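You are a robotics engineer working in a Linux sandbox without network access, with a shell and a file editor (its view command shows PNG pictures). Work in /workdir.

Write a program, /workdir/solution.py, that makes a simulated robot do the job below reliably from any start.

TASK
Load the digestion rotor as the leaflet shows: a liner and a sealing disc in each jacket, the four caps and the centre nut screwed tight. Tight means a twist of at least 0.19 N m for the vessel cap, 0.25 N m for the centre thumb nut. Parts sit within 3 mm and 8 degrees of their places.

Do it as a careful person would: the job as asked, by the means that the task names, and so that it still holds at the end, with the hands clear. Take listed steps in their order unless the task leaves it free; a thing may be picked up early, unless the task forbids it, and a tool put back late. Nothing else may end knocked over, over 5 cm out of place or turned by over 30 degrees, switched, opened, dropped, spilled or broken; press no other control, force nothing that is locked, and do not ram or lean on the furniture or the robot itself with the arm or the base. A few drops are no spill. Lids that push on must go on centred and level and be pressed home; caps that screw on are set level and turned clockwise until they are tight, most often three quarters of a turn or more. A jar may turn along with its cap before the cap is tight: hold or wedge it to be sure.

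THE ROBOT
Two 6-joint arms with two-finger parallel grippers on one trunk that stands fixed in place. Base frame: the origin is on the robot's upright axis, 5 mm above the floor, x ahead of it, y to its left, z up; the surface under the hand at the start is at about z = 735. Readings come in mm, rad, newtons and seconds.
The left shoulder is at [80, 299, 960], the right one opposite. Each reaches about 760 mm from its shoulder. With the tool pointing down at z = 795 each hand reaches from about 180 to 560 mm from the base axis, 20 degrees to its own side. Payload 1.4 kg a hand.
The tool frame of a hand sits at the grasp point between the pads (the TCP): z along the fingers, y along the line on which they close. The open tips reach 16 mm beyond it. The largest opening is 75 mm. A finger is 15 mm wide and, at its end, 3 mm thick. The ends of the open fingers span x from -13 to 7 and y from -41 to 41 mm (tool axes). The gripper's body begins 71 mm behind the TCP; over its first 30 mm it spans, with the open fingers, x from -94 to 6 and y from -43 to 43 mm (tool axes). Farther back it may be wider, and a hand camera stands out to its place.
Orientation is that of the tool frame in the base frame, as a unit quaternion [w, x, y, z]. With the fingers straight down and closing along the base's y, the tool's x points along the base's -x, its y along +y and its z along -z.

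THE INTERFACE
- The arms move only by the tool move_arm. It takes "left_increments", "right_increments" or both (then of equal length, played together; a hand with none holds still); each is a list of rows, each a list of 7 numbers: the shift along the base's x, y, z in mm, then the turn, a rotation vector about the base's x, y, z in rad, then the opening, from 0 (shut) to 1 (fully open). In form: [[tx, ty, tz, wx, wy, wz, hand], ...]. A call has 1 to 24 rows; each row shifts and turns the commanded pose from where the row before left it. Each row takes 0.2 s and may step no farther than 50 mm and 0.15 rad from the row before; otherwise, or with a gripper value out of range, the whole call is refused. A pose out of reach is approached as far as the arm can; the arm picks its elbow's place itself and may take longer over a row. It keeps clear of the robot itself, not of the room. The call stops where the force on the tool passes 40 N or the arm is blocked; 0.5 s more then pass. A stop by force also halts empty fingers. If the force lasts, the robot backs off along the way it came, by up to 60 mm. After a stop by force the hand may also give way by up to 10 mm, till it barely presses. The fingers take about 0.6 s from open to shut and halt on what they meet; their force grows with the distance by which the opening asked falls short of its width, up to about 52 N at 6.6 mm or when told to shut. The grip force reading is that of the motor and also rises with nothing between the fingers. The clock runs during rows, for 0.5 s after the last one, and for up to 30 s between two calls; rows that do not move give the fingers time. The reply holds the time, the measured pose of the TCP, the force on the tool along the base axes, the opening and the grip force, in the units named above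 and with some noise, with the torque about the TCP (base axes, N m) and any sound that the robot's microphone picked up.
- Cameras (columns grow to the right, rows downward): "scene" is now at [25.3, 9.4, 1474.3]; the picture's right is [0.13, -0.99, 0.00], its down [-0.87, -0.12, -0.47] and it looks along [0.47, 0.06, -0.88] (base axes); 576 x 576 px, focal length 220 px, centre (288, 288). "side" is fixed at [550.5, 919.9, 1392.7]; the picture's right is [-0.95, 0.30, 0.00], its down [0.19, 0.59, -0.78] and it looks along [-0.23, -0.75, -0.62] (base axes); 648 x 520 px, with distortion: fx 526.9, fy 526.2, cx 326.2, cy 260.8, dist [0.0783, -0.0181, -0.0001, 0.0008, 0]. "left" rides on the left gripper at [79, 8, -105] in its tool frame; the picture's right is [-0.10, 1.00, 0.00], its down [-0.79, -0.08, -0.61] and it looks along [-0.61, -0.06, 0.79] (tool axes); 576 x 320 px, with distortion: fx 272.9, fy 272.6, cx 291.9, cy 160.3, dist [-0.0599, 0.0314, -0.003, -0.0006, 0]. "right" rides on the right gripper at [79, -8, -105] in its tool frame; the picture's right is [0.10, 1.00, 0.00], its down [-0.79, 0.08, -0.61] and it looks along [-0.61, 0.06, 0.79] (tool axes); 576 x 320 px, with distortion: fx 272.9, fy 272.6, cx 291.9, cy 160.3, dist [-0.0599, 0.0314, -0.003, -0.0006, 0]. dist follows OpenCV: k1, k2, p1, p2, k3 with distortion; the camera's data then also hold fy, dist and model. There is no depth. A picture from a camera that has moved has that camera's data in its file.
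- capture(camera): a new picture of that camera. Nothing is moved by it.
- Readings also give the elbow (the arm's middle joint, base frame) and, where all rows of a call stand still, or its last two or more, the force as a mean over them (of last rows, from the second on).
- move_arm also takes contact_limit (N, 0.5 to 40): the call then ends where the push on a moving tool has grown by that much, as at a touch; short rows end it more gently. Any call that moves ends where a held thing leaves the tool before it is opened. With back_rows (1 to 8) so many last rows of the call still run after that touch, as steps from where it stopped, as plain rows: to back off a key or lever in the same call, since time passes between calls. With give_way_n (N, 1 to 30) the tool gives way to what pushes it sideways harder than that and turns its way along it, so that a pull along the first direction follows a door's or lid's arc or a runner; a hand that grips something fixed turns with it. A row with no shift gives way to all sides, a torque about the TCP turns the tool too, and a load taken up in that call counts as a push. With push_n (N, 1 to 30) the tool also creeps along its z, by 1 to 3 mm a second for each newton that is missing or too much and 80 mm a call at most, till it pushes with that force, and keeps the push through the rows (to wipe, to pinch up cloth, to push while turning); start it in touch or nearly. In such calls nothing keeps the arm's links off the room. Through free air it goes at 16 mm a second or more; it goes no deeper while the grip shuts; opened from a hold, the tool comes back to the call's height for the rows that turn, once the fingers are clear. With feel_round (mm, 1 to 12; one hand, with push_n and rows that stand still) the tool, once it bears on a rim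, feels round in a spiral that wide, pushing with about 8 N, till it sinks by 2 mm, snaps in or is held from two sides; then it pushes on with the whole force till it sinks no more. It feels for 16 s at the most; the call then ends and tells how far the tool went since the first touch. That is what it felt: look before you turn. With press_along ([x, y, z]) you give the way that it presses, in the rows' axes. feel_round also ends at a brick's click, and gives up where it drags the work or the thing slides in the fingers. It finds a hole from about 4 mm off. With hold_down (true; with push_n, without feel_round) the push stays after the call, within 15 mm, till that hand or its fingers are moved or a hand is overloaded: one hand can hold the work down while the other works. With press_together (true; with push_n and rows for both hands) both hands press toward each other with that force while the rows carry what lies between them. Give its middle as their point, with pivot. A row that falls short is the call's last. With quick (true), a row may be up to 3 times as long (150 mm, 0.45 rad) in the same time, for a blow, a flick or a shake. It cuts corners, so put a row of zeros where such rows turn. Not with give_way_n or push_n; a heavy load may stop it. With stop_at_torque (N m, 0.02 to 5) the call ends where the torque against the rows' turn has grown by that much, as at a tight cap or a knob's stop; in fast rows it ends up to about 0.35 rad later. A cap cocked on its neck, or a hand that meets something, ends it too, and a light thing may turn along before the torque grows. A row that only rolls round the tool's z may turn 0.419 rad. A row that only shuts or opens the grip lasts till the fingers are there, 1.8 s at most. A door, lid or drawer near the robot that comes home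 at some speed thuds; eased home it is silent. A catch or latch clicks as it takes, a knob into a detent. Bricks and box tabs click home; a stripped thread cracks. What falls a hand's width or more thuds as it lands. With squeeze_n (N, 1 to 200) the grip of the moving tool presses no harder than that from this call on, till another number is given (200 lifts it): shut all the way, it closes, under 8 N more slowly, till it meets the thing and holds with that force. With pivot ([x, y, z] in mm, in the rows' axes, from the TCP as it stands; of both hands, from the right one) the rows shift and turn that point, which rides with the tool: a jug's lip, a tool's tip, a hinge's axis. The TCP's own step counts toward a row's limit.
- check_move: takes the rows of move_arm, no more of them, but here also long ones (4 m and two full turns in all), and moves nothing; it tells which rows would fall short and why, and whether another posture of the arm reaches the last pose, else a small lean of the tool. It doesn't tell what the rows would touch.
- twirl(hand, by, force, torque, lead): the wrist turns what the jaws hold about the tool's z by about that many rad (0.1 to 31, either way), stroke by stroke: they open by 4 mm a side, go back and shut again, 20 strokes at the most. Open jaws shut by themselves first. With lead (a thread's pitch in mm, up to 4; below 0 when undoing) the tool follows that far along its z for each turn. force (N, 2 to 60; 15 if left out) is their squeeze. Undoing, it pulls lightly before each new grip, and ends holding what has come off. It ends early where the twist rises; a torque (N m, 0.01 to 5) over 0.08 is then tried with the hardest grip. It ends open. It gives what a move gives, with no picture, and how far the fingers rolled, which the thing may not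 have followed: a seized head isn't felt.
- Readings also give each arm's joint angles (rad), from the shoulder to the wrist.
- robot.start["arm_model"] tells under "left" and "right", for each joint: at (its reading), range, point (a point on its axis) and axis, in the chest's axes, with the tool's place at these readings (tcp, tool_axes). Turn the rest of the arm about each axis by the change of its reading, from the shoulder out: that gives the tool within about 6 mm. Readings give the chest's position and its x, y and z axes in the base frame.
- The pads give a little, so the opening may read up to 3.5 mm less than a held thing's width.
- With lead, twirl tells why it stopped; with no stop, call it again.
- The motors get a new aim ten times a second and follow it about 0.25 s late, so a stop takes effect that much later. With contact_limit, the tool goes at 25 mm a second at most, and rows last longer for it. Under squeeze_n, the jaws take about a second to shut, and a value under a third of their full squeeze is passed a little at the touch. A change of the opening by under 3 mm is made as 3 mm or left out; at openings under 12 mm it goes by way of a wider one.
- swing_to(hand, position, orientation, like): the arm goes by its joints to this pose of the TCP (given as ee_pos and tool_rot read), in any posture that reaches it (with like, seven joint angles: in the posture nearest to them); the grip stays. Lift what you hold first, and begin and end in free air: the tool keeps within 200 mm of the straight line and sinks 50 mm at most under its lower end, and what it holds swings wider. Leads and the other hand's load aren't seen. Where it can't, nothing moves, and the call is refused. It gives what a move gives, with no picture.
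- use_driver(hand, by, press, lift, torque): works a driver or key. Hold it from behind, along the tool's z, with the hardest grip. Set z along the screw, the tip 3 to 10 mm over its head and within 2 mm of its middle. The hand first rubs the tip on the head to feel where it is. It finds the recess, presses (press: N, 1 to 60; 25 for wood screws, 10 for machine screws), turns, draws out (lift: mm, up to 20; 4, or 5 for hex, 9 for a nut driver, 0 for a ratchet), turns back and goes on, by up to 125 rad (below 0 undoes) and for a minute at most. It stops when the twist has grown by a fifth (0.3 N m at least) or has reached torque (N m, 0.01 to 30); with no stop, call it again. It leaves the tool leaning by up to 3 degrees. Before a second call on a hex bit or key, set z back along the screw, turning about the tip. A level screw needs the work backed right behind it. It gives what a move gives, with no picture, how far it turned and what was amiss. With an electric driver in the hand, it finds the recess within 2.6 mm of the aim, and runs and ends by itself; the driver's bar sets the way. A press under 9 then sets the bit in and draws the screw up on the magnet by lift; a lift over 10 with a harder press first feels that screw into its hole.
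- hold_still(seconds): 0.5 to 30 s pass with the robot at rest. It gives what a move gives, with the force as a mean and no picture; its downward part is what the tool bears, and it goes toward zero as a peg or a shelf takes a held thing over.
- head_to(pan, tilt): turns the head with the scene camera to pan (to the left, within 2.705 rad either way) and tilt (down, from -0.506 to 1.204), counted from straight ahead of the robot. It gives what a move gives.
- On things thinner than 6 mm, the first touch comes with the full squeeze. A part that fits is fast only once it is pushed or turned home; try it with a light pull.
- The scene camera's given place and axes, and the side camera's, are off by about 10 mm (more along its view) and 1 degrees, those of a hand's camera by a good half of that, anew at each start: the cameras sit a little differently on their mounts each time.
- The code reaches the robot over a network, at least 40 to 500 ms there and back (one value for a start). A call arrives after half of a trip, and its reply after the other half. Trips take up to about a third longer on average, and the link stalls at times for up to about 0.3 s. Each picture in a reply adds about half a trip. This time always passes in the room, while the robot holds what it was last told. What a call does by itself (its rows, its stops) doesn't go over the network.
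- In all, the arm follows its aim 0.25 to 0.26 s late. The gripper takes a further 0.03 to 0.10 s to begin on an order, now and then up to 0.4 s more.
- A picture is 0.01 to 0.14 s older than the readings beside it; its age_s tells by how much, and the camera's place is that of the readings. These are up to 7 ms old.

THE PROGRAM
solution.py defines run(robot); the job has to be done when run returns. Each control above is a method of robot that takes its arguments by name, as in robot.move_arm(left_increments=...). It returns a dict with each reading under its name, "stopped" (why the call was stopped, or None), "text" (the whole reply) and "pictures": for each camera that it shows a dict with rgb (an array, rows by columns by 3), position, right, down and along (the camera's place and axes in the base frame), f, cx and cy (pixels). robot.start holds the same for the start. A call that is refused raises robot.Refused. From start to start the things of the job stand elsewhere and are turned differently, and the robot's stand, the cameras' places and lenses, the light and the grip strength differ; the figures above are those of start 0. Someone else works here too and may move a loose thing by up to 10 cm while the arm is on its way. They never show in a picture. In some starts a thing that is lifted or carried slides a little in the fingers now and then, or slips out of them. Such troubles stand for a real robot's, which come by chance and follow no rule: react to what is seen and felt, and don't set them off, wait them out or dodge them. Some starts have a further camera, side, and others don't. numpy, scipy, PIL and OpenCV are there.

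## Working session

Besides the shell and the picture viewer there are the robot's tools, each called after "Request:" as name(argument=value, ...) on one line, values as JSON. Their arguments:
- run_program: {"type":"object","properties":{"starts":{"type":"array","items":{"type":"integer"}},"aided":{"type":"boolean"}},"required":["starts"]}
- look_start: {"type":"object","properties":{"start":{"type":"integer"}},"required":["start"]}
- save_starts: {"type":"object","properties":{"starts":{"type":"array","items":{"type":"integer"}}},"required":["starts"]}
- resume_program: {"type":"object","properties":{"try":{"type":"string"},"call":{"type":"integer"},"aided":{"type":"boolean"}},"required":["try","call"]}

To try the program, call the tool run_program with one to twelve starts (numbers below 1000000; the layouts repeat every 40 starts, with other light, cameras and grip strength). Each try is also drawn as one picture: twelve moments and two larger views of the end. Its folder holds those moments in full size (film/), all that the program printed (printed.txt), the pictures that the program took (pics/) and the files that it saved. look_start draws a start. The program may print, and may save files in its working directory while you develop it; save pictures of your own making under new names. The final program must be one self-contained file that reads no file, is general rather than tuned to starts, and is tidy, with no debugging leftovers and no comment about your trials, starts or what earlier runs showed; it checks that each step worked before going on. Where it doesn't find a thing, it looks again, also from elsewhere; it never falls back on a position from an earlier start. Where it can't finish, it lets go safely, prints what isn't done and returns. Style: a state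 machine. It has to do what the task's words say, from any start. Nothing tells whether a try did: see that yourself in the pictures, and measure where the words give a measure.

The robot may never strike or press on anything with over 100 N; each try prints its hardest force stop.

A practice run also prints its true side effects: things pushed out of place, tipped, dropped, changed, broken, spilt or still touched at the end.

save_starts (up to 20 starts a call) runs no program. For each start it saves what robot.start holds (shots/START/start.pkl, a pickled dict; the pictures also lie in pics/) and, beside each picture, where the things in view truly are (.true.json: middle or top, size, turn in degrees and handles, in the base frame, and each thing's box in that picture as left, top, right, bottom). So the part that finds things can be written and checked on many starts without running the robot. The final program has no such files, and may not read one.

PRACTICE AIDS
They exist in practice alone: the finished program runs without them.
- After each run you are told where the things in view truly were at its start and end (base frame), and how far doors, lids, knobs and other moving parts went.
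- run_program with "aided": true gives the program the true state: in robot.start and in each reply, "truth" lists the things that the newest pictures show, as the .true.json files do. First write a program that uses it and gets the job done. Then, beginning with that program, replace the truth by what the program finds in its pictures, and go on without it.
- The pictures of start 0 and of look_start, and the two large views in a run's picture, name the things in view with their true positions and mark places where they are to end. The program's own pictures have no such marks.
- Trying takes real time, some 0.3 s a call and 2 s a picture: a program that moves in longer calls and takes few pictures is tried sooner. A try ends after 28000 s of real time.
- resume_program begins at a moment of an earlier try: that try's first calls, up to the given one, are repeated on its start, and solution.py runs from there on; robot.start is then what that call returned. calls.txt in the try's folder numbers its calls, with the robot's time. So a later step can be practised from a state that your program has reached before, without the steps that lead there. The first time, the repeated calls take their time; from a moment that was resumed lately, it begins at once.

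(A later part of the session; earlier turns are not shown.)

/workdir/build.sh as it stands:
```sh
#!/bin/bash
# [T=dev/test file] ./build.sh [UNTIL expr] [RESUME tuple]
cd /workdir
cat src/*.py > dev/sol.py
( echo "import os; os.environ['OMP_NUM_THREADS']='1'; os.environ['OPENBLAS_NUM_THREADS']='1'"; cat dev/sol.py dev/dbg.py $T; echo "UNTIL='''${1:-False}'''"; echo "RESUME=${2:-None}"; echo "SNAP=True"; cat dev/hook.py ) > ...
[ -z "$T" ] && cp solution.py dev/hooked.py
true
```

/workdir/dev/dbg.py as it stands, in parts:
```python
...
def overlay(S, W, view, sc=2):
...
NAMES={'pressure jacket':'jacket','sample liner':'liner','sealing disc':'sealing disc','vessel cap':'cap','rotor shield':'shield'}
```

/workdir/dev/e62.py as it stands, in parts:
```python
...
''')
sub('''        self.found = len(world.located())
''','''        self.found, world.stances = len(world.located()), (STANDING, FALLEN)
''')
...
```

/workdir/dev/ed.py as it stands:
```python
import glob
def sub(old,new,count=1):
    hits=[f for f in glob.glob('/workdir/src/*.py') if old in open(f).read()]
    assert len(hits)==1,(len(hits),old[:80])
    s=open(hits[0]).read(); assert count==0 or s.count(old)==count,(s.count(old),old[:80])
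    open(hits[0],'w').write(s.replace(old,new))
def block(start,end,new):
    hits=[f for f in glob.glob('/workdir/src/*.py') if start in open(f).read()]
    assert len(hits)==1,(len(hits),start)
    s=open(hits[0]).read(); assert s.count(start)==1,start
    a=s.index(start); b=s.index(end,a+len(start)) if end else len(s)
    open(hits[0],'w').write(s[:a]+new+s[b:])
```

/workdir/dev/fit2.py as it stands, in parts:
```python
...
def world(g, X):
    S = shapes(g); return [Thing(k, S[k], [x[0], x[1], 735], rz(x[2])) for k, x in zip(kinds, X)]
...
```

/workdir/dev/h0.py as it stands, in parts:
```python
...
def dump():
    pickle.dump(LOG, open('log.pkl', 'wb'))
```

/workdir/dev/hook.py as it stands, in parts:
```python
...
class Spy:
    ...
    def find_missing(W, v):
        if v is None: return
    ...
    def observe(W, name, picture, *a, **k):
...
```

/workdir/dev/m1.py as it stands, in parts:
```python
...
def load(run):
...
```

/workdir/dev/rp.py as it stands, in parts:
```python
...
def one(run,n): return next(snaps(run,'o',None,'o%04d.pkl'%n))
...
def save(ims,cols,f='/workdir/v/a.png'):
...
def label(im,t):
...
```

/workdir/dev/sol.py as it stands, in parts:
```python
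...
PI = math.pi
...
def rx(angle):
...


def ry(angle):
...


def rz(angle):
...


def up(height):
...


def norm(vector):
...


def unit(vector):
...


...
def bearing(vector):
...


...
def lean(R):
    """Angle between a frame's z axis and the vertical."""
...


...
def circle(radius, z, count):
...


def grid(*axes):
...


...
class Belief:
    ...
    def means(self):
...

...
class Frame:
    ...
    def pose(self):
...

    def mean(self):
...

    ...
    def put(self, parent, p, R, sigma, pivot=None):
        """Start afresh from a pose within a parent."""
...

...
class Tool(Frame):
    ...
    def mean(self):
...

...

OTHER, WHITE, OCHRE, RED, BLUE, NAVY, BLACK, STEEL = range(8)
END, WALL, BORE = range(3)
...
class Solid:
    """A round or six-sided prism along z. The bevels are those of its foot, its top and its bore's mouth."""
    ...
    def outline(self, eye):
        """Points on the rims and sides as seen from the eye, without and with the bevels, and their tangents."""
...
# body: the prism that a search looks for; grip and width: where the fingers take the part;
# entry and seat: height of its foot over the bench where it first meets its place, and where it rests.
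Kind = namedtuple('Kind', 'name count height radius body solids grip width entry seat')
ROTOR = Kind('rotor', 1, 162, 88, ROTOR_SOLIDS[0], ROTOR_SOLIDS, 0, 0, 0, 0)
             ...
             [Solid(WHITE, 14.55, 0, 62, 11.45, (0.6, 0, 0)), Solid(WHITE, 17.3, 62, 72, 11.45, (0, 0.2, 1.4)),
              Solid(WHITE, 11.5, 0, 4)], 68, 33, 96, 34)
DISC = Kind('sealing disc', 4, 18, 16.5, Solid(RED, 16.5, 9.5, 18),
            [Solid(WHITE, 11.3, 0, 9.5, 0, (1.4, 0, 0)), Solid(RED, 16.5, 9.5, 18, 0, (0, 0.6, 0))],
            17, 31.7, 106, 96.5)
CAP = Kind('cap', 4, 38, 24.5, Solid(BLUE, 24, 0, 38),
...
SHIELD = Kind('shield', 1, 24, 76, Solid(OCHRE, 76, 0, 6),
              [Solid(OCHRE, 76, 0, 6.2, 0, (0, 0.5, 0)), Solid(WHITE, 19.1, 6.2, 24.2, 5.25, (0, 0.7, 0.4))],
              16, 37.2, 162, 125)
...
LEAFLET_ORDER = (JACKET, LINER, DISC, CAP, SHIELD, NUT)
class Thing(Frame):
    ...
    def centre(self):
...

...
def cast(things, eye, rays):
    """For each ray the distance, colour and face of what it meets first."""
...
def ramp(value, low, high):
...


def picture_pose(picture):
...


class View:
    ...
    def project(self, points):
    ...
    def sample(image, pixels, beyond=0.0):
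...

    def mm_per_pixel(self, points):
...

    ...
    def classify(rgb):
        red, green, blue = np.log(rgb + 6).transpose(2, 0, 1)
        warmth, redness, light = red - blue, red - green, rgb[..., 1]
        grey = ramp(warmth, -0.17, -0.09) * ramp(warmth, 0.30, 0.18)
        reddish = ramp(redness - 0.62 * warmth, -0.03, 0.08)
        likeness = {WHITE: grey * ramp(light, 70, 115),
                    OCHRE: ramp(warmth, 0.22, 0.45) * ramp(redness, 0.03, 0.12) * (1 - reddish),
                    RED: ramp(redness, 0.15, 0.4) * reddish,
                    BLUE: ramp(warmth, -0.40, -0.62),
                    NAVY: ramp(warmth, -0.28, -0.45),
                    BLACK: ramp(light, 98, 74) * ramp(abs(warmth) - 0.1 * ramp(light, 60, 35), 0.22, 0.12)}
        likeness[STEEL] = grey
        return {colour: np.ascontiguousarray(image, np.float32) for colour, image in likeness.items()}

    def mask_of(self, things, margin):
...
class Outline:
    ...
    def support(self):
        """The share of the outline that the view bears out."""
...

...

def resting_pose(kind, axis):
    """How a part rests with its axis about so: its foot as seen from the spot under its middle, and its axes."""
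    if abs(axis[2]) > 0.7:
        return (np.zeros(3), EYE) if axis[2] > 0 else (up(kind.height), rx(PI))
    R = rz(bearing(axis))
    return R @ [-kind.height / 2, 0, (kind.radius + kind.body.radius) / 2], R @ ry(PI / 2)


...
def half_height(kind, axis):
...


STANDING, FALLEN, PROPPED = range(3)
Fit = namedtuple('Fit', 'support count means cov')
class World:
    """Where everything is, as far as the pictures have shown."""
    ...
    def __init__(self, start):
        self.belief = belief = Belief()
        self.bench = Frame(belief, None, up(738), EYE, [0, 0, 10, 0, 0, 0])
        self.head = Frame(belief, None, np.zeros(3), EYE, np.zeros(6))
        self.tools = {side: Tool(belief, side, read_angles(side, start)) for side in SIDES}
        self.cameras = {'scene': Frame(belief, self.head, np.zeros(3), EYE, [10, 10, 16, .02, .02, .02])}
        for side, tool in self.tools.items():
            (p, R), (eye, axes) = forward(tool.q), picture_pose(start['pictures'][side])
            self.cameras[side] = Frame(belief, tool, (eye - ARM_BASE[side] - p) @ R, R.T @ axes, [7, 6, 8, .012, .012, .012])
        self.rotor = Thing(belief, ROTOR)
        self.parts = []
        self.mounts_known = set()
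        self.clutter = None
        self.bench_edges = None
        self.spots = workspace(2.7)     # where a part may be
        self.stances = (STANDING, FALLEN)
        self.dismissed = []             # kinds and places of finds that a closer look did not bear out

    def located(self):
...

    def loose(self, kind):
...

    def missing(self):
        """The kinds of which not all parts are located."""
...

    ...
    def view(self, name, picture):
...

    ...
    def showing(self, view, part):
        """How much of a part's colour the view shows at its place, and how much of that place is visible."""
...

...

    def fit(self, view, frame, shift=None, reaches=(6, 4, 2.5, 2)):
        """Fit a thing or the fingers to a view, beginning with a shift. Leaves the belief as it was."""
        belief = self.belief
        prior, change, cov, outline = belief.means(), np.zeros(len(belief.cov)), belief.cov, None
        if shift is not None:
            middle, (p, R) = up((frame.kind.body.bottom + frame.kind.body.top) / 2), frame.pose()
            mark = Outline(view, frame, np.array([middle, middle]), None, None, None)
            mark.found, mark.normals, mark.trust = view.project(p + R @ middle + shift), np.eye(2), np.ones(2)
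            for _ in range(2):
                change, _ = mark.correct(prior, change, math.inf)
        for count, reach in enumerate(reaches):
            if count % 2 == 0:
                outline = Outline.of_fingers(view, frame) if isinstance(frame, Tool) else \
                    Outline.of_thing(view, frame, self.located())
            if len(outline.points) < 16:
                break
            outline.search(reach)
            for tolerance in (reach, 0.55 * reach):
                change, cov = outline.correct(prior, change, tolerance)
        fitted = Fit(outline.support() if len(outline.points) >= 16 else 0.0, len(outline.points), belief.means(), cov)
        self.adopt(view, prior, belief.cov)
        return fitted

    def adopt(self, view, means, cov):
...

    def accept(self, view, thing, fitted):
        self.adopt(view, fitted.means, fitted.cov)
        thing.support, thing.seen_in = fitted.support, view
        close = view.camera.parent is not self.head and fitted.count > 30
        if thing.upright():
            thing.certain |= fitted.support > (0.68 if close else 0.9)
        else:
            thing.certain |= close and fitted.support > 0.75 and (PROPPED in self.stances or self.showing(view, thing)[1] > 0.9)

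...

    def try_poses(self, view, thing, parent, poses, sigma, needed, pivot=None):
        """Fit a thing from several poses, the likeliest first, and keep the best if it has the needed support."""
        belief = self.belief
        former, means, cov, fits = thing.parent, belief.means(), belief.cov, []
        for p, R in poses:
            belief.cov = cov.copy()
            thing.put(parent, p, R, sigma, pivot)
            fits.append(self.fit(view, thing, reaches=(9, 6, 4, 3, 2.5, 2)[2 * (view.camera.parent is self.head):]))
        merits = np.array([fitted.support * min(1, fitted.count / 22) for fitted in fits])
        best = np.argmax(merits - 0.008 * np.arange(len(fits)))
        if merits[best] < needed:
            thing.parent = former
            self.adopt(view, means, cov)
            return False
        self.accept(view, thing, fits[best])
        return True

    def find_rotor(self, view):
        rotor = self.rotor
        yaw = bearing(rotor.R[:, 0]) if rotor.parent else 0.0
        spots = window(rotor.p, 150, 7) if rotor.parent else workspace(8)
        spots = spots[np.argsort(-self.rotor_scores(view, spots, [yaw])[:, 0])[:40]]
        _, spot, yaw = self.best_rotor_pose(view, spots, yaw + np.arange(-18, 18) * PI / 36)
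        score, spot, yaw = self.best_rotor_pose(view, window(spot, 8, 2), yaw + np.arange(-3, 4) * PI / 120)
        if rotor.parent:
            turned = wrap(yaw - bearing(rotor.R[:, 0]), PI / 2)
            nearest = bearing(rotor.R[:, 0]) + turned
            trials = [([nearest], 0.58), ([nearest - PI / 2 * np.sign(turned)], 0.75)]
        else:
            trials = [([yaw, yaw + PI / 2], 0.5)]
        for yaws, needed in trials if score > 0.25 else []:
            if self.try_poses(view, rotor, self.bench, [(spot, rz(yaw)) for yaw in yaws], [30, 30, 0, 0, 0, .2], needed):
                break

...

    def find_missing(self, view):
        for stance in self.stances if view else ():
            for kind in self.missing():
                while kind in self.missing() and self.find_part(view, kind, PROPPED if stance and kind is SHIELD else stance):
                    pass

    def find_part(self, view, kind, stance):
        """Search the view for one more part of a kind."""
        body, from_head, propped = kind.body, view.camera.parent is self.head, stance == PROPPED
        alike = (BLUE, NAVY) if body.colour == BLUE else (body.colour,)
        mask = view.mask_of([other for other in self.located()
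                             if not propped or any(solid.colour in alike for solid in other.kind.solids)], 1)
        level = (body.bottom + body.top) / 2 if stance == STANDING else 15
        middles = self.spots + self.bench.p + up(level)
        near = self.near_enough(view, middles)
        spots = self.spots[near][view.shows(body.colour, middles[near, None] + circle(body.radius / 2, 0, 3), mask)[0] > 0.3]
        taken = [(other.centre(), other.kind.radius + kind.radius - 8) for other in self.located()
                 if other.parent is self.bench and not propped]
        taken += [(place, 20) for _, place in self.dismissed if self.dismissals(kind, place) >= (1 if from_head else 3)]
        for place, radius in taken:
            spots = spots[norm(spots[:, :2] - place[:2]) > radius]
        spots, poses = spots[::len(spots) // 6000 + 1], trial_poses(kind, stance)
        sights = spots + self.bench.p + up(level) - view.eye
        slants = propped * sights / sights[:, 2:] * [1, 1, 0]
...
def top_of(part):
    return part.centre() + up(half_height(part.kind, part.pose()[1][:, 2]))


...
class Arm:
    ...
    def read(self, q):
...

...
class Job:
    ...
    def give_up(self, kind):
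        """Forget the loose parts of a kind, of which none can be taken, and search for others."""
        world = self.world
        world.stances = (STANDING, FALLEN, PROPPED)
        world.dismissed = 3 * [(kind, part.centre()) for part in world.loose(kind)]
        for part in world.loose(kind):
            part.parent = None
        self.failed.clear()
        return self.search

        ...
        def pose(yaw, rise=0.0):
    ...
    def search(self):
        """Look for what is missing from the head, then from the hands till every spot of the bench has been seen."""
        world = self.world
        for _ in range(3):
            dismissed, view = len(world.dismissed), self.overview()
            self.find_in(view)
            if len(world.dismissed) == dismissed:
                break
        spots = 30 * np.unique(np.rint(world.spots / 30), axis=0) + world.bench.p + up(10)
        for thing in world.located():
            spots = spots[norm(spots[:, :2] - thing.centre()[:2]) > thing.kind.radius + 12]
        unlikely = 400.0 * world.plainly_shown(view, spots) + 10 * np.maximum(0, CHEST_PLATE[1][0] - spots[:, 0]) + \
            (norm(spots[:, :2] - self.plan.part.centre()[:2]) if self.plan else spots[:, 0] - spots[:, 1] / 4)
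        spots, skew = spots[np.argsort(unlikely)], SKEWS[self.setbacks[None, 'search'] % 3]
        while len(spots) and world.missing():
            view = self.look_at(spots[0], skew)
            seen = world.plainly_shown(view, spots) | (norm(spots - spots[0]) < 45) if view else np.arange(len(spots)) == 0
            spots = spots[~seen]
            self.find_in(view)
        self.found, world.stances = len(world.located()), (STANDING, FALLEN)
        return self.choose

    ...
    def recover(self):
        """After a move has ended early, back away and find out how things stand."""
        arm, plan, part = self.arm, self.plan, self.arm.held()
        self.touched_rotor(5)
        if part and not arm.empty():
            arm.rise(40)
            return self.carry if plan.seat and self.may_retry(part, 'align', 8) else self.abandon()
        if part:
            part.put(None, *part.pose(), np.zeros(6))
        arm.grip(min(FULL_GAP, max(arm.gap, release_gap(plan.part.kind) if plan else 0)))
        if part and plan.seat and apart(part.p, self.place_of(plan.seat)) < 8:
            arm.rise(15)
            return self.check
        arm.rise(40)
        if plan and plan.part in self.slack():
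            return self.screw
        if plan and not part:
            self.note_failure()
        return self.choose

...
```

View /workdir/v/a.png

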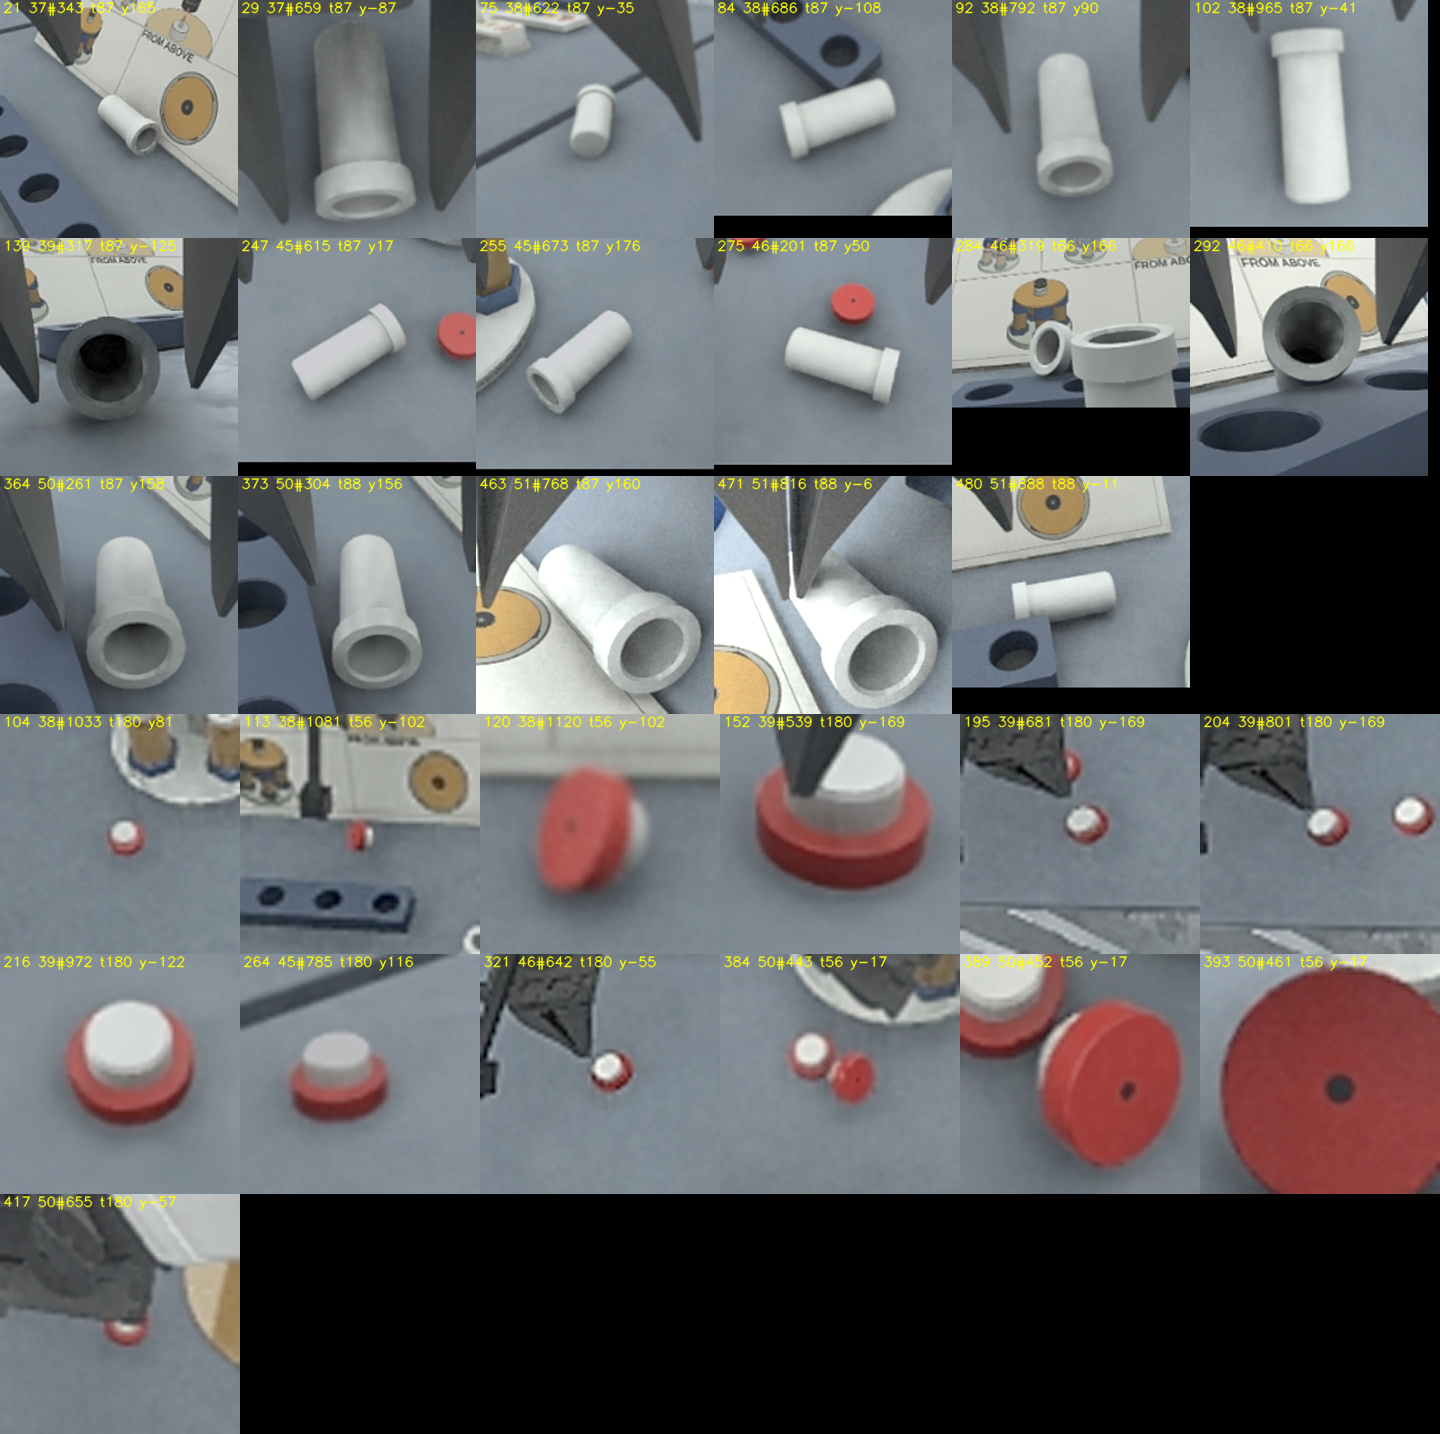

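```bash
cd /workdir; cp -r src dev/src_036; cd dev; python - <<'E'
from ed import *
sub("""# entry and seat: height of its foot over the bench where it first meets its place, and where it rests.
Kind = namedtuple('Kind', 'name count height radius body solids grip width entry seat')""",
"""# entry and seat: height of its foot over the bench where it first meets its place, and where it rests;
# lying: how far its axis leans when it lies on its side.
Kind = namedtuple('Kind', 'name count height radius body solids grip width entry seat lying', defaults=(PI / 2,))""")
sub("68, 33, 96, 34)","68, 33, 96, 34, 1.52)")
sub("17, 31.7, 106, 96.5)","17, 31.7, 106, 96.5, 0.98)")
block("def resting_pose(kind, axis):","STANDING, FALLEN, PROPPED = range(3)",'''def extent(kind, cosine):
    """How far a part reaches from its middle in a direction that has this cosine with its axis."""
    sine = math.sqrt(max(0.0, 1 - cosine ** 2))
    return max((z - kind.height / 2) * cosine + solid.radius * sine for solid in kind.solids for z in (solid.bottom, solid.top))


def leaning_pose(kind, angle, direction, height=0.0):
    """Foot and axes of a part that leans so with its lowest point at the height, from the spot under its middle."""
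    R = rz(direction) @ ry(angle)
    return up(height + extent(kind, -R[2, 2])) - R[:, 2] * kind.height / 2, R


def resting_pose(kind, R):
    """The pose that a part settles in when it is let go with these axes."""
    angle = min((0, kind.lying, PI), key=lambda angle: abs(angle - lean(R)))
    return leaning_pose(kind, angle, bearing(R[:, 2 if angle == kind.lying else 0]))


def trial_poses(kind, stance):
    """The poses to try for a part that stands upright, has fallen over, or is propped up by something else."""
    directions = np.arange(24) * PI / 12
    if stance == STANDING:
        choices = []
    elif kind is SHIELD:
        choices = [(0, 0, 120), *grid(np.arange(1, 4) * 0.35, directions[::2], (5, 120))]
    elif stance == FALLEN:
        choices = [(PI, 0, 0), (PI, PI / 6, 0), *grid([kind.lying], directions, [0])]
    else:
        choices = grid(np.arange(1, 8) * PI / 8, directions[::2], [4])
    return [leaning_pose(kind, *choice) for choice in [(0, 0, 10 * (stance == PROPPED)), *choices]]


''')
sub("""        self.stances = (STANDING, FALLEN)
""","""        self.unsteady = [SHIELD]        # kinds of which a part may lie propped up
""")
sub("(PROPPED in self.stances or self.showing(view, thing)[1] > 0.9)","(thing.kind in self.unsteady or self.showing(view, thing)[1] > 0.9)")
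block("    def find_missing(self, view):","    def find_part(",'''    def find_missing(self, view):
        for stance in (STANDING, FALLEN, PROPPED) if view else ():
            for kind in self.missing():
                wanted = kind in self.unsteady if stance == PROPPED else stance == STANDING or kind is not SHIELD
                while wanted and kind in self.missing() and self.find_part(view, kind, stance):
                    pass

''')
sub("middles[near, None] + circle(body.radius / 2, 0, 3), mask)[0] > 0.3]","middles[near, None] + circle(0.8 * body.radius, 0, 5), mask)[0] > 0.3]")
sub("""        fitted = Fit(outline.support() if len(outline.points) >= 16 else 0.0, len(outline.points), belief.means(), cov)
""","""        support = outline.support() if len(outline.points) >= 16 else 0.0
        support *= self.ends_match(view, frame) if isinstance(frame, Thing) and frame.kind is DISC else 1
        fitted = Fit(support, len(outline.points), belief.means(), cov)
""")
sub("""    def fit(self, view, frame, shift=None""",'''    def ends_match(self, view, disc):
        """From 1 if the view shows red where it should in the middle of a sealing disc, to 0 if the disc is turned over."""
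        p, R = disc.pose()
        points = np.vstack([circle(5, z, 6) for z in (0, DISC.height)]) @ R.T + p
        pixels, red = view.project(points), cast(self.located(), view.eye, unit(points - view.eye))[1] == RED
        clear = 1 - view.sample(view.covered if disc.parent is view.camera.parent else view.hidden, pixels, 1.0)
        return float(ramp(np.mean(abs(view.sample(view.likeness[RED], pixels) - red) * clear), 0.6, 0.25))

    def fit(self, view, frame, shift=None''')
sub("""    return part.centre() + up(half_height(part.kind, part.pose()[1][:, 2]))""","""    return part.centre() + up(extent(part.kind, part.pose()[1][2, 2]))""")
sub("""        world.stances = (STANDING, FALLEN, PROPPED)
""","""        world.unsteady.append(kind)
""")
sub("""        self.found, world.stances = len(world.located()), (STANDING, FALLEN)
""","""        self.found = len(world.located())
""")
sub("""            part.put(None, *part.pose(), np.zeros(6))
""","""            part.put(None, *part.pose(), np.zeros(6))
            self.world.unsteady.append(part.kind)
""")
E
cd ..; ./build.sh; cd dev; cat > e1.py <<'E'
# find the fallen part anew in each view of the data set
from rp import *
import time
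idx=pickle.load(open('ds/idx.pkl','rb'))
KIND={k.name:k for k in LEAFLET_ORDER}
def prep(k):
    run,n,name,kind,c,tilt,yaw,d=idx[k]; kind=KIND[kind]
    n,j,(name,pic,a,kw,truth)=one(run,n); W=j.world; W.unsteady=[SHIELD,kind]; W.dismissed=[]
    tr=[np.array(t['centre']) for t in truth if S.NAMES.get(t['name'])==kind.name and t['tilt']>30]
    for p in W.loose(kind):
        if min(norm(p.centre()-x) for x in tr)<45 or not p.certain: p.parent=None
    v=W.observe(name,pic)
    return W,v,kind,c,tilt,d
def job(k):
    W,v,kind,c,tilt,d=prep(k); before=W.located(); t0=time.process_time()
    miss=W.missing; W.missing=lambda:[x for x in miss() if x is kind]
    W.find_missing(v); cpu=time.process_time()-t0
    new=[p for p in W.located() if p not in before]
    good=[p for p in new if norm(p.centre()-c)<35]
    if not good: return k,kind.name,v.camera.parent is W.head,d,tilt,None,len(new),cpu
    p=good[0]
    return k,kind.name,v.camera.parent is W.head,d,tilt,(p.centre()-c,np.degrees(lean(p.R)),p.support,p.R[:,2],p.certain),len(new)-1,cpu
if __name__=='__main__':
    from multiprocessing import Pool
    sel=[k for k,i in enumerate(idx) if eval(sys.argv[1],dict(kind=i[3],head=i[2]=='scene',d=i[7],tilt=i[5],k=k))]
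    res=Pool(2).map(job,sel,4); pickle.dump(res,open('ds/e1.pkl','wb'))
    groups={}
    for r in res: groups.setdefault((r[1],'head' if r[2] else 'near' if r[3]<220 else 'far','inv' if r[4]>150 else 'lie' if 84<r[4]<96 else 'prop'),[]).append(r)
    for g,rs in sorted(groups.items()):
        print(g,len(rs),'none',[r[0] for r in rs if not r[5] and not r[6]],'other',[r[0] for r in rs if not r[5] and r[6]],'lean',[(r[0],round(r[5][1])) for r in rs if r[5] and abs(r[5][1]-r[4])>12],'sup %.2f'%np.mean([r[5][2] for r in rs if r[5]] or [0]),'cpu %.1f'%np.mean([r[7] for r in rs]))
E
time python e1.py "kind!='sealing disc' or tilt<90 or head or k%3==0"
```

```text
('cap', 'head', 'lie') 2 none [429, 486] other [] lean [] sup 0.00 cpu 0.5
('cap', 'near', 'lie') 6 none [] other [] lean [] sup 0.96 cpu 0.2
('jacket', 'far', 'inv') 2 none [] other [] lean [] sup 0.99 cpu 0.3
('jacket', 'far', 'lie') 27 none [] other [] lean [(37, 116)] sup 0.88 cpu 0.8
('jacket', 'far', 'prop') 12 none [231, 233] other [] lean [(332, 110), (333, 90), (336, 90), (338, 90), (443, 90), (444, 90), (445, 90)] sup 0.81 cpu 1.1
('jacket', 'head', 'inv') 1 none [] other [56] lean [] sup 0.00 cpu 0.3
('jacket', 'head', 'lie') 25 none [] other [17, 51, 229, 237, 353, 438, 447, 456] lean [(33, 0), (47, 0), (129, 0), (225, 180)] sup 0.94 cpu 0.6
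('jacket', 'head', 'prop') 4 none [] other [442] lean [(230, 180), (331, 90), (335, 0)] sup 0.84 cpu 0.4
('jacket', 'near', 'inv') 3 none [] other [] lean [] sup 0.95 cpu 0.6
('jacket', 'near', 'lie') 53 none [131, 273, 350, 351, 355, 454] other [16, 42] lean [] sup 0.86 cpu 0.8
('jacket', 'near', 'prop') 7 none [235, 343] other [] lean [] sup 0.87 cpu 1.9
('liner', 'far', 'lie') 38 none [22, 23, 55, 83, 462, 479] other [] lean [(21, 112), (460, 100), (461, 99)] sup 0.89 cpu 2.5
('liner', 'far', 'prop') 3 none [283, 284] other [] lean [(279, 147)] sup 0.98 cpu 5.0
('liner', 'head', 'lie') 29 none [] other [20, 27, 88, 93, 97, 101, 143, 274, 276, 368, 372, 377, 459, 468, 473, 475] lean [(288, 0), (481, 180)] sup 0.93 cpu 1.3
('liner', 'head', 'prop') 1 none [] other [] lean [(278, 87)] sup 0.95 cpu 1.7
('liner', 'near', 'lie') 73 none [43, 72, 85, 86, 99, 100, 141, 261, 464, 465, 466, 474, 476, 477] other [40, 81, 82, 98, 138, 139, 142, 257, 370] lean [] sup 0.94 cpu 1.8
('liner', 'near', 'prop') 2 none [291] other [292] lean [] sup 0.00 cpu 2.5
('sealing disc', 'far', 'inv') 17 none [423, 435] other [222] lean [] sup 0.98 cpu 0.5
('sealing disc', 'far', 'prop') 5 none [] other [114] lean [(387, 0), (389, 0)] sup 0.82 cpu 0.5
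('sealing disc', 'head', 'inv') 33 none [214, 325, 399, 406, 412, 417, 422, 428] other [221] lean [(104, 150), (106, 155), (146, 152), (148, 151), (163, 154), (167, 157), (173, 150), (179, 151), (184, 152), (190, 0), (195, 152), (199, 155), (201, 147), (204, 152), (262, 159), (266, 153), (293, 152), (303, 152), (308, 155), (314, 150), (319, 150), (378, 149)] sup 1.00 cpu 0.4
('sealing disc', 'head', 'prop') 2 none [] other [113] lean [(384, 0)] sup 0.93 cpu 0.6
('sealing disc', 'near', 'inv') 35 none [315, 405, 426] other [162, 180, 186] lean [] sup 0.99 cpu 0.5
('sealing disc', 'near', 'prop') 4 none [] other [] lean [] sup 0.85 cpu 0.4
real	4m22.483s
user	8m25.824s
sys	0m3.973s
```

```bash
cd /workdir/dev; cat > v2.py <<'E'
from e1 import *
from multiprocessing import Pool
def draw(k):
    W,v,kind,c,tilt,d=prep(k); before=W.located()
    miss=W.missing; W.missing=lambda:[x for x in miss() if x is kind]
    W.find_missing(v); new=[p for p in W.located() if p not in before]
    sc=float(np.clip(v.mm_per_pixel(c)*(1.6 if kind.height>50 else 3),0.7,6)); im=overlay(S,W,v,sc)
    def px(x):
        u=v.project(x); return (u if v.camera.parent is W.head else np.array([v.width,v.height])-1-u)*sc
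    for p in new: cv2.arrowedLine(im,tuple(px(p.pose()[0]).astype(int).tolist()),tuple(px(2*p.centre()-p.pose()[0]).astype(int).tolist()),(0,255,255),1)
    x,y=np.clip(px(c),-100,np.array(im.shape[1::-1])+100).astype(int)+300; im=np.pad(im,((300,300),(300,300),(0,0)))[y-100:y+100,x-100:x+100]
    return label(im,'%d t%d '%(k,tilt)+' '.join('l%d d%d'%(np.degrees(lean(p.R)),norm(p.centre()-c)) for p in new))
if __name__=='__main__': save(Pool(2).map(draw,eval(sys.argv[1])),7)
E
python v2.py "[131,273,350,351,355,16,42,235,343,231,233,37, 22,23,55,83,462,479,43,72,85,99,141,261,464,474,40,81,98,138,257,370, 423,435,387,389,315,405,426,162,104,214]"
```

```text
(no output)
```

View /workdir/v/a.png

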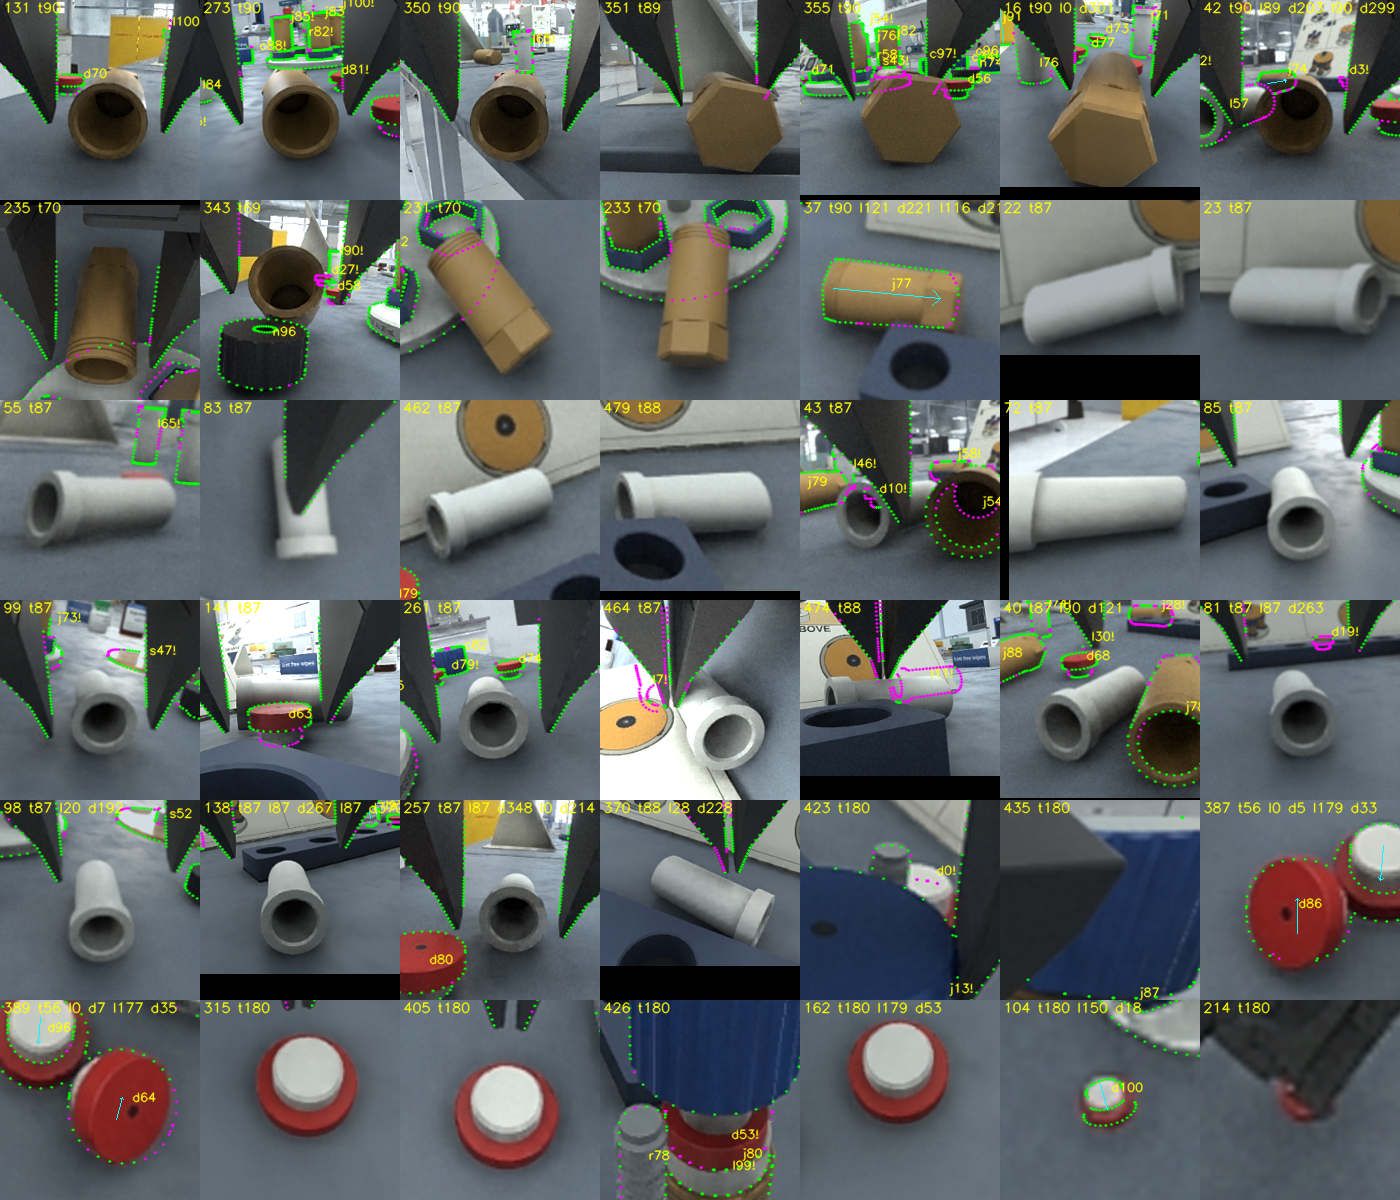

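```bash
cd /workdir/dev; python - <<'E'
from ed import *
sub("OTHER, WHITE, OCHRE, RED, BLUE, NAVY, BLACK, STEEL = range(8)","OTHER, WHITE, OCHRE, RED, BLUE, NAVY, BLACK, STEEL, RED_RIMMED = range(9)")
sub("Kind('sealing disc', 4, 18, 16.5, Solid(RED, 16.5, 9.5, 18),","Kind('sealing disc', 4, 18, 16.5, Solid(RED_RIMMED, 16.5, 9.5, 18),")
sub("""        likeness[STEEL] = grey
        return {colour: np.ascontiguousarray(image, np.float32) for colour, image in likeness.items()}
""","""        likeness.update({STEEL: grey, RED_RIMMED: likeness[RED].copy()})
        likeness = {colour: np.ascontiguousarray(image, np.float32) for colour, image in likeness.items()}
        for blob in cv2.findContours((likeness[RED] > 0.5).astype(np.uint8), cv2.RETR_EXTERNAL, cv2.CHAIN_APPROX_SIMPLE)[0]:
            cv2.fillConvexPoly(likeness[RED_RIMMED], cv2.convexHull(blob), 1.0)
        return likeness
""")
sub("""        alike = (BLUE, NAVY) if body.colour == BLUE else (body.colour,)
""","""        alike = {BLUE: (BLUE, NAVY), RED_RIMMED: (RED,)}.get(body.colour, (body.colour,))
""")
sub("if stance == STANDING else 15\n","if stance == STANDING else min(17, kind.height / 2)\n")
sub("""                wanted = kind in self.unsteady if stance == PROPPED else stance == STANDING or kind is not SHIELD
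""","""                wanted = stance != (FALLEN if kind is SHIELD else STANDING if kind in self.unsteady else PROPPED)
""")
E
cd ..; ./build.sh; cd dev; cat > e2.py <<'E'
from e1 import *
for k in eval(sys.argv[1]):
    W,v,kind,c,tilt,d=prep(k)
    print('--',k,kind.name,c,'spots near',np.sum(norm(W.spots[:,:2]-c[:2])<10))
    tp,fit=World.try_poses,World.fit; log=[]
    def f2(*a,**kw):
        r=fit(W,*a,**kw); log.append('%d/%d'%(100*r.support,r.count)); return r
    def t2(view,thing,parent,poses,sigma,needed,pivot=None):
        log.clear(); r=tp(W,view,thing,parent,poses,sigma,needed,pivot)
        ds=[round(norm(p+R[:,2]*kind.height/2+W.bench.p-c)) for p,R in poses]
        print('  ',r,'need %.2f'%needed,*(['d%d:%s'%x for x in zip(ds,log)] if min(ds)<50 else ['far %d'%min(ds)]),end=';' if min(ds)>=50 else '\n'); return r
    W.fit,W.try_poses=f2,t2
    miss=W.missing; W.missing=lambda:[x for x in miss() if x is kind]
    W.find_missing(v); print()
E
python e2.py "[231,233,22,23,55,462,479,370,387,389,315,405,162]"
```

```text
-- 231 jacket [335.  29. 775.] spots near 43
   False need 0.68 d8:16/99 d23:38/101 d23:52/72 d22:47/73 d22:34/103
   False need 0.68 d26:8/103 d26:9/70 d26:6/73 d30:25/88 d30:23/80
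   False need 0.73 d34:5/99 d31:17/101 d31:26/79 d31:26/79 d31:17/101 d31:14/100
   False need 0.77 d28:8/98 d35:15/52 d35:12/76 d35:22/78 d35:24/84 d35:14/102
   True need 0.76 d25:28/96 d20:51/98 d21:69/73 d20:64/95 d20:62/71 d21:64/78 d20:51/100 d28:54/73 d27:38/100 d8:60/98 d9:82/78

-- 233 jacket [335.  29. 775.] spots near 43
   False need 0.68 d14:39/97 d14:52/67 d14:50/71 d17:32/99 d17:52/72
   False need 0.75 d25:10/103 d28:14/91 d28:25/72
   False need 0.76 d20:40/99 d21:58/98 d21:65/72 d21:30/79 d22:71/76 d20:56/97 d5:71/72 d20:58/72 d4:55/98 d27:38/101
   False need 0.76 d31:33/97 d40:40/85 d39:66/68 d33:37/67 d32:67/50 d53:37/45 d52:40/70 d38:28/55 d36:33/21 d51:35/63 d51:39/45
   False need 0.76 d39:25/98 d34:28/67 d35:58/73 d37:31/100 d37:24/71 d37:35/98 d37:37/71 d26:43/103 d26:44/73 d37:31/101 d37:38/48
   False need 0.83 far 53;
-- 22 liner [629. 201. 761.] spots near 42
   False need 0.68 d29:17/98 d10:54/93 d10:54/90 d10:55/84 d5:55/89 d10:52/79
   False need 0.68 far 125;   False need 0.68 far 180;   False need 0.69 far 154;   False need 0.69 far 146;   False need 0.70 far 92;   False need 0.71 far 109;   False need 0.71 far 173;   False need 0.76 d38:19/98 d41:41/40 d39:29/97 d20:62/68 d16:35/98 d34:43/66 d31:5/88 d34:26/89 d37:50/60
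   False need 0.76 far 90;   False need 0.76 far 143;   False need 0.76 far 119;   False need 0.76 far 136;   False need 0.76 far 146;   False need 0.78 far 100;   False need 0.78 d31:14/94 d28:16/75 d30:28/61 d29:39/58 d26:23/99 d17:50/98 d28:22/97 d29:21/71 d31:10/58 d29:22/97 d19:15/93

-- 23 liner [629. 201. 761.] spots near 42
   False need 0.68 far 117;   False need 0.68 far 102;   True need 0.69 d28:14/98 d33:19/94 d17:49/69 d17:21/100 d33:30/68 d14:79/99

-- 55 liner [312. 353. 753.] spots near 42
   False need 0.68 far 97;   False need 0.68 d74:42/71 d42:33/94 d40:53/60 d53:34/94 d27:19/73 d51:50/59
   False need 0.68 far 88;   False need 0.68 d25:25/85 d14:23/74 d14:36/50 d17:37/95 d22:34/78 d10:48/62
   False need 0.69 far 67;   False need 0.70 far 75;   False need 0.71 far 74;   False need 0.72 d38:23/86 d19:32/62 d38:33/95 d38:35/97 d20:27/48
   False need 0.76 d135:37/48 d16:46/44 d16:29/72 d32:32/92 d32:62/66 d14:56/61 d14:34/92 d36:40/84
   False need 0.76 d120:40/41 d33:42/58 d23:42/84 d40:61/64 d40:59/79 d39:52/56 d29:34/82 d26:32/85 d19:43/76
   False need 0.76 far 110;   False need 0.76 d133:33/45 d37:34/90 d37:66/69 d39:42/82 d55:31/56 d30:37/85
   False need 0.76 d94:7/81 d24:30/87 d26:24/81 d42:40/50 d18:32/46 d37:53/45 d27:46/76 d56:41/66 d56:31/88 d67:23/73
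   False need 0.76 d161:19/44 d16:49/48 d16:37/75 d16:53/95 d16:57/59 d87:25/74 d15:32/73 d15:24/67
   False need 0.77 far 99;   False need 0.77 d109:31/44 d18:48/46 d24:47/73 d57:40/67 d17:30/91 d20:35/63 d18:46/81 d21:31/62 d73:13/88 d25:55/42 d17:43/52

-- 462 liner [772. 113. 763.] spots near 43
   False need 0.68 far 93;   False need 0.68 d36:16/100 d6:45/71 d4:60/100 d6:46/70 d6:57/100 d30:30/94
   False need 0.68 far 123;   False need 0.68 far 120;   False need 0.68 d54:17/100 d50:29/97 d39:43/68 d36:26/96 d56:44/67 d47:29/97
   False need 0.69 d38:14/100 d37:42/68 d36:46/90 d37:30/94 d50:40/70 d38:30/70
   False need 0.70 far 208;   False need 0.70 far 165;   True need 0.76 d54:24/95 d25:49/92 d32:44/67 d7:69/70 d7:57/84 d25:64/84 d24:46/100 d29:52/69 d30:79/92 d13:64/97 d13:50/72

-- 479 liner [711.  95. 763.] spots near 44
   False need 0.68 d22:16/100 d8:39/99 d9:36/70 d7:62/98 d7:35/70 d2:33/72
   False need 0.68 far 100;   False need 0.68 far 280;   False need 0.68 far 96;   False need 0.68 far 310;   False need 0.69 far 164;   False need 0.69 far 130;   False need 0.69 far 205;   False need 0.76 d35:19/97 d27:28/97 d23:30/95 d31:52/65 d27:32/62 d11:61/97 d11:50/70 d31:44/70 d14:67/83 d14:36/70 d29:41/97
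   False need 0.76 far 239;   False need 0.76 far 63;   False need 0.76 far 157;   False need 0.76 far 89;   False need 0.76 far 222;   False need 0.77 d34:17/93 d24:29/83 d26:34/66 d30:18/100 d33:27/62 d35:24/84 d39:31/58
   False need 0.77 far 75;
-- 370 liner [599. 248. 753.] spots near 42
   False need 0.68 d34:19/59 d12:41/94 d12:36/64 d12:41/70 d12:50/95
   False need 0.68 far 115;   False need 0.68 far 102;   False need 0.68 far 213;   False need 0.68 far 163;   False need 0.68 far 254;   False need 0.68 far 147;   False need 0.68 far 141;   False need 0.76 far 90;   False need 0.76 d37:15/51 d10:41/93 d10:38/65 d19:29/61 d33:14/69 d36:11/44 d15:27/95 d36:21/68 d34:33/48
   True need 0.76 far 198;
-- 387 sealing disc [295.  71. 751.] spots near 43
   True need 0.68 d9:82/35 d11:81/39 d5:98/34 d5:91/35 d8:91/33 d2:98/32
   True need 0.68 d27:1/25 d27:0/27 d30:91/58 d30:92/56 d26:0/31

-- 389 sealing disc [295.  71. 751.] spots near 43
   True need 0.68 d9:70/35 d10:0/57 d10:0/57 d5:93/42 d10:60/46
   True need 0.68 d28:0/31 d31:91/61 d31:93/60 d29:0/30 d27:0/34

-- 315 sealing disc [369. 302. 742.] spots near 42
   True need 0.68 d5:0/34 d7:97/63 d7:97/62 d8:0/37 d7:0/39

-- 405 sealing disc [300.  15. 746.] spots near 42
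   True need 0.68 d8:0/34 d6:96/63 d6:96/62 d9:0/34 d11:0/37

-- 162 sealing disc [407. 257. 739.] spots near 42
   True need 0.68 d49:0/25 d52:99/49 d52:99/50 d50:0/30 d50:0/35
   True need 0.68 d8:0/34 d11:98/60 d11:98/61 d12:0/34 d10:0/38
```

```bash
cd /workdir/dev; python - <<'E'
from ed import *
block("    def try_poses(self","    def find_rotor(",'''    def try_poses(self, view, thing, parent, poses, sigma, needed, pivot=None):
        """Fit a thing from several poses, the likeliest first, and keep the best if it has the needed support."""
        belief = self.belief
        former, means, cov = thing.parent, belief.means(), belief.cov

        def fit_from(p, R):
            belief.cov = cov.copy()
            thing.put(parent, p, R, sigma, pivot)
            return self.fit(view, thing, reaches=(9, 6, 4, 3, 2.5, 2)[2 * (view.camera.parent is self.head):])

        def merit(fitted):
            return fitted.support * min(1, fitted.count / 22)

        fits = [fit_from(*pose) for pose in poses]
        best = fits[np.argmax([merit(fitted) - 0.008 * rank for rank, fitted in enumerate(fits)])]
        p, R = best.means[belief.members.index(thing)]
        if parent is self.bench and lean(R) > 0.7 and merit(best) > 0.4:
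            slid = [(p + slide * thing.kind.height * R[:, 2], R) for slide in (-0.07, 0.07)]
            best = max([best] + [fit_from(*pose) for pose in slid + [end_for_end(thing.kind, *pose) for pose in slid]], key=merit)
        if merit(best) < needed:
            thing.parent = former
            self.adopt(view, means, cov)
            return False
        self.accept(view, thing, best)
        return True

''')
sub("""def trial_poses(kind, stance):""","""def end_for_end(kind, p, R):
    return p + R[:, 2] * kind.height, R @ rx(PI)


def trial_poses(kind, stance):""")
E
cd ..; ./build.sh; cd dev; python - <<'E'
import pickle, numpy as np
from rp import *
idx=pickle.load(open('ds/idx.pkl','rb')); low=[]
for k,i in enumerate(idx):
    n,j,(name,pic,a,kw,truth)=one(i[0],i[1]); eye=picture_pose(pic)[0]
    low.append(bool(unit(eye-i[4])[2]<0.42))
pickle.dump(low,open('ds/low.pkl','wb')); print(sum(low))
s=open('e1.py').read().replace("KIND={","low=pickle.load(open('ds/low.pkl','rb'))\nKIND={").replace("if eval(sys","if not low[k] and eval(sys")
open('e1.py','w').write(s)
E
time python e1.py "kind!='sealing disc' or tilt<90 or head or k%3==0"
```

```text
51
('cap', 'head', 'lie') 2 none [429, 486] other [] lean [] sup 0.00 cpu 0.6
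('cap', 'near', 'lie') 5 none [] other [] lean [] sup 0.98 cpu 0.2
('jacket', 'far', 'inv') 2 none [] other [] lean [] sup 0.99 cpu 0.3
('jacket', 'far', 'lie') 22 none [] other [] lean [(37, 113)] sup 0.89 cpu 0.8
('jacket', 'far', 'prop') 12 none [] other [] lean [(231, 91), (333, 90), (336, 90), (338, 90), (443, 90), (445, 90)] sup 0.83 cpu 1.2
('jacket', 'head', 'inv') 1 none [] other [56] lean [] sup 0.00 cpu 0.3
('jacket', 'head', 'lie') 25 none [] other [17, 51, 229, 237, 353, 438, 447, 456] lean [(33, 180), (47, 0), (129, 0), (225, 180)] sup 0.96 cpu 0.6
('jacket', 'head', 'prop') 4 none [] other [442] lean [(230, 180), (331, 90), (335, 180)] sup 0.87 cpu 0.4
('jacket', 'near', 'inv') 3 none [] other [] lean [] sup 0.90 cpu 0.3
('jacket', 'near', 'lie') 42 none [] other [] lean [] sup 0.87 cpu 0.4
('jacket', 'near', 'prop') 4 none [] other [] lean [(341, 90)] sup 0.84 cpu 1.2
('liner', 'far', 'lie') 36 none [461, 479] other [462] lean [(83, 150)] sup 0.88 cpu 2.5
('liner', 'far', 'prop') 1 none [] other [] lean [] sup 1.00 cpu 6.0
('liner', 'head', 'lie') 29 none [] other [20, 27, 88, 93, 97, 101, 143, 274, 276, 368, 372, 377, 459, 468, 473, 475] lean [(481, 180)] sup 0.96 cpu 1.2
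('liner', 'head', 'prop') 1 none [] other [] lean [(278, 87)] sup 0.96 cpu 1.6
('liner', 'near', 'lie') 56 none [72, 85, 98, 464, 465, 466] other [142, 256, 370] lean [] sup 0.94 cpu 1.4
('sealing disc', 'far', 'inv') 15 none [423] other [222] lean [] sup 0.99 cpu 0.3
('sealing disc', 'far', 'prop') 4 none [] other [] lean [] sup 0.92 cpu 0.4
('sealing disc', 'head', 'inv') 33 none [214, 325, 399, 406, 412, 417, 422, 428] other [221] lean [(104, 124), (106, 124), (146, 153), (148, 151), (163, 154), (167, 156), (173, 151), (179, 152), (184, 153), (190, 0), (195, 155), (199, 155), (201, 159), (204, 157), (262, 124), (266, 124), (314, 152), (378, 151), (385, 152)] sup 0.97 cpu 0.4
('sealing disc', 'head', 'prop') 2 none [] other [] lean [(113, 69)] sup 0.93 cpu 0.6
('sealing disc', 'near', 'inv') 35 none [183, 426] other [] lean [] sup 0.99 cpu 0.4
('sealing disc', 'near', 'prop') 4 none [] other [] lean [] sup 0.87 cpu 0.4
real	3m10.967s
user	6m12.274s
sys	0m2.436s
```

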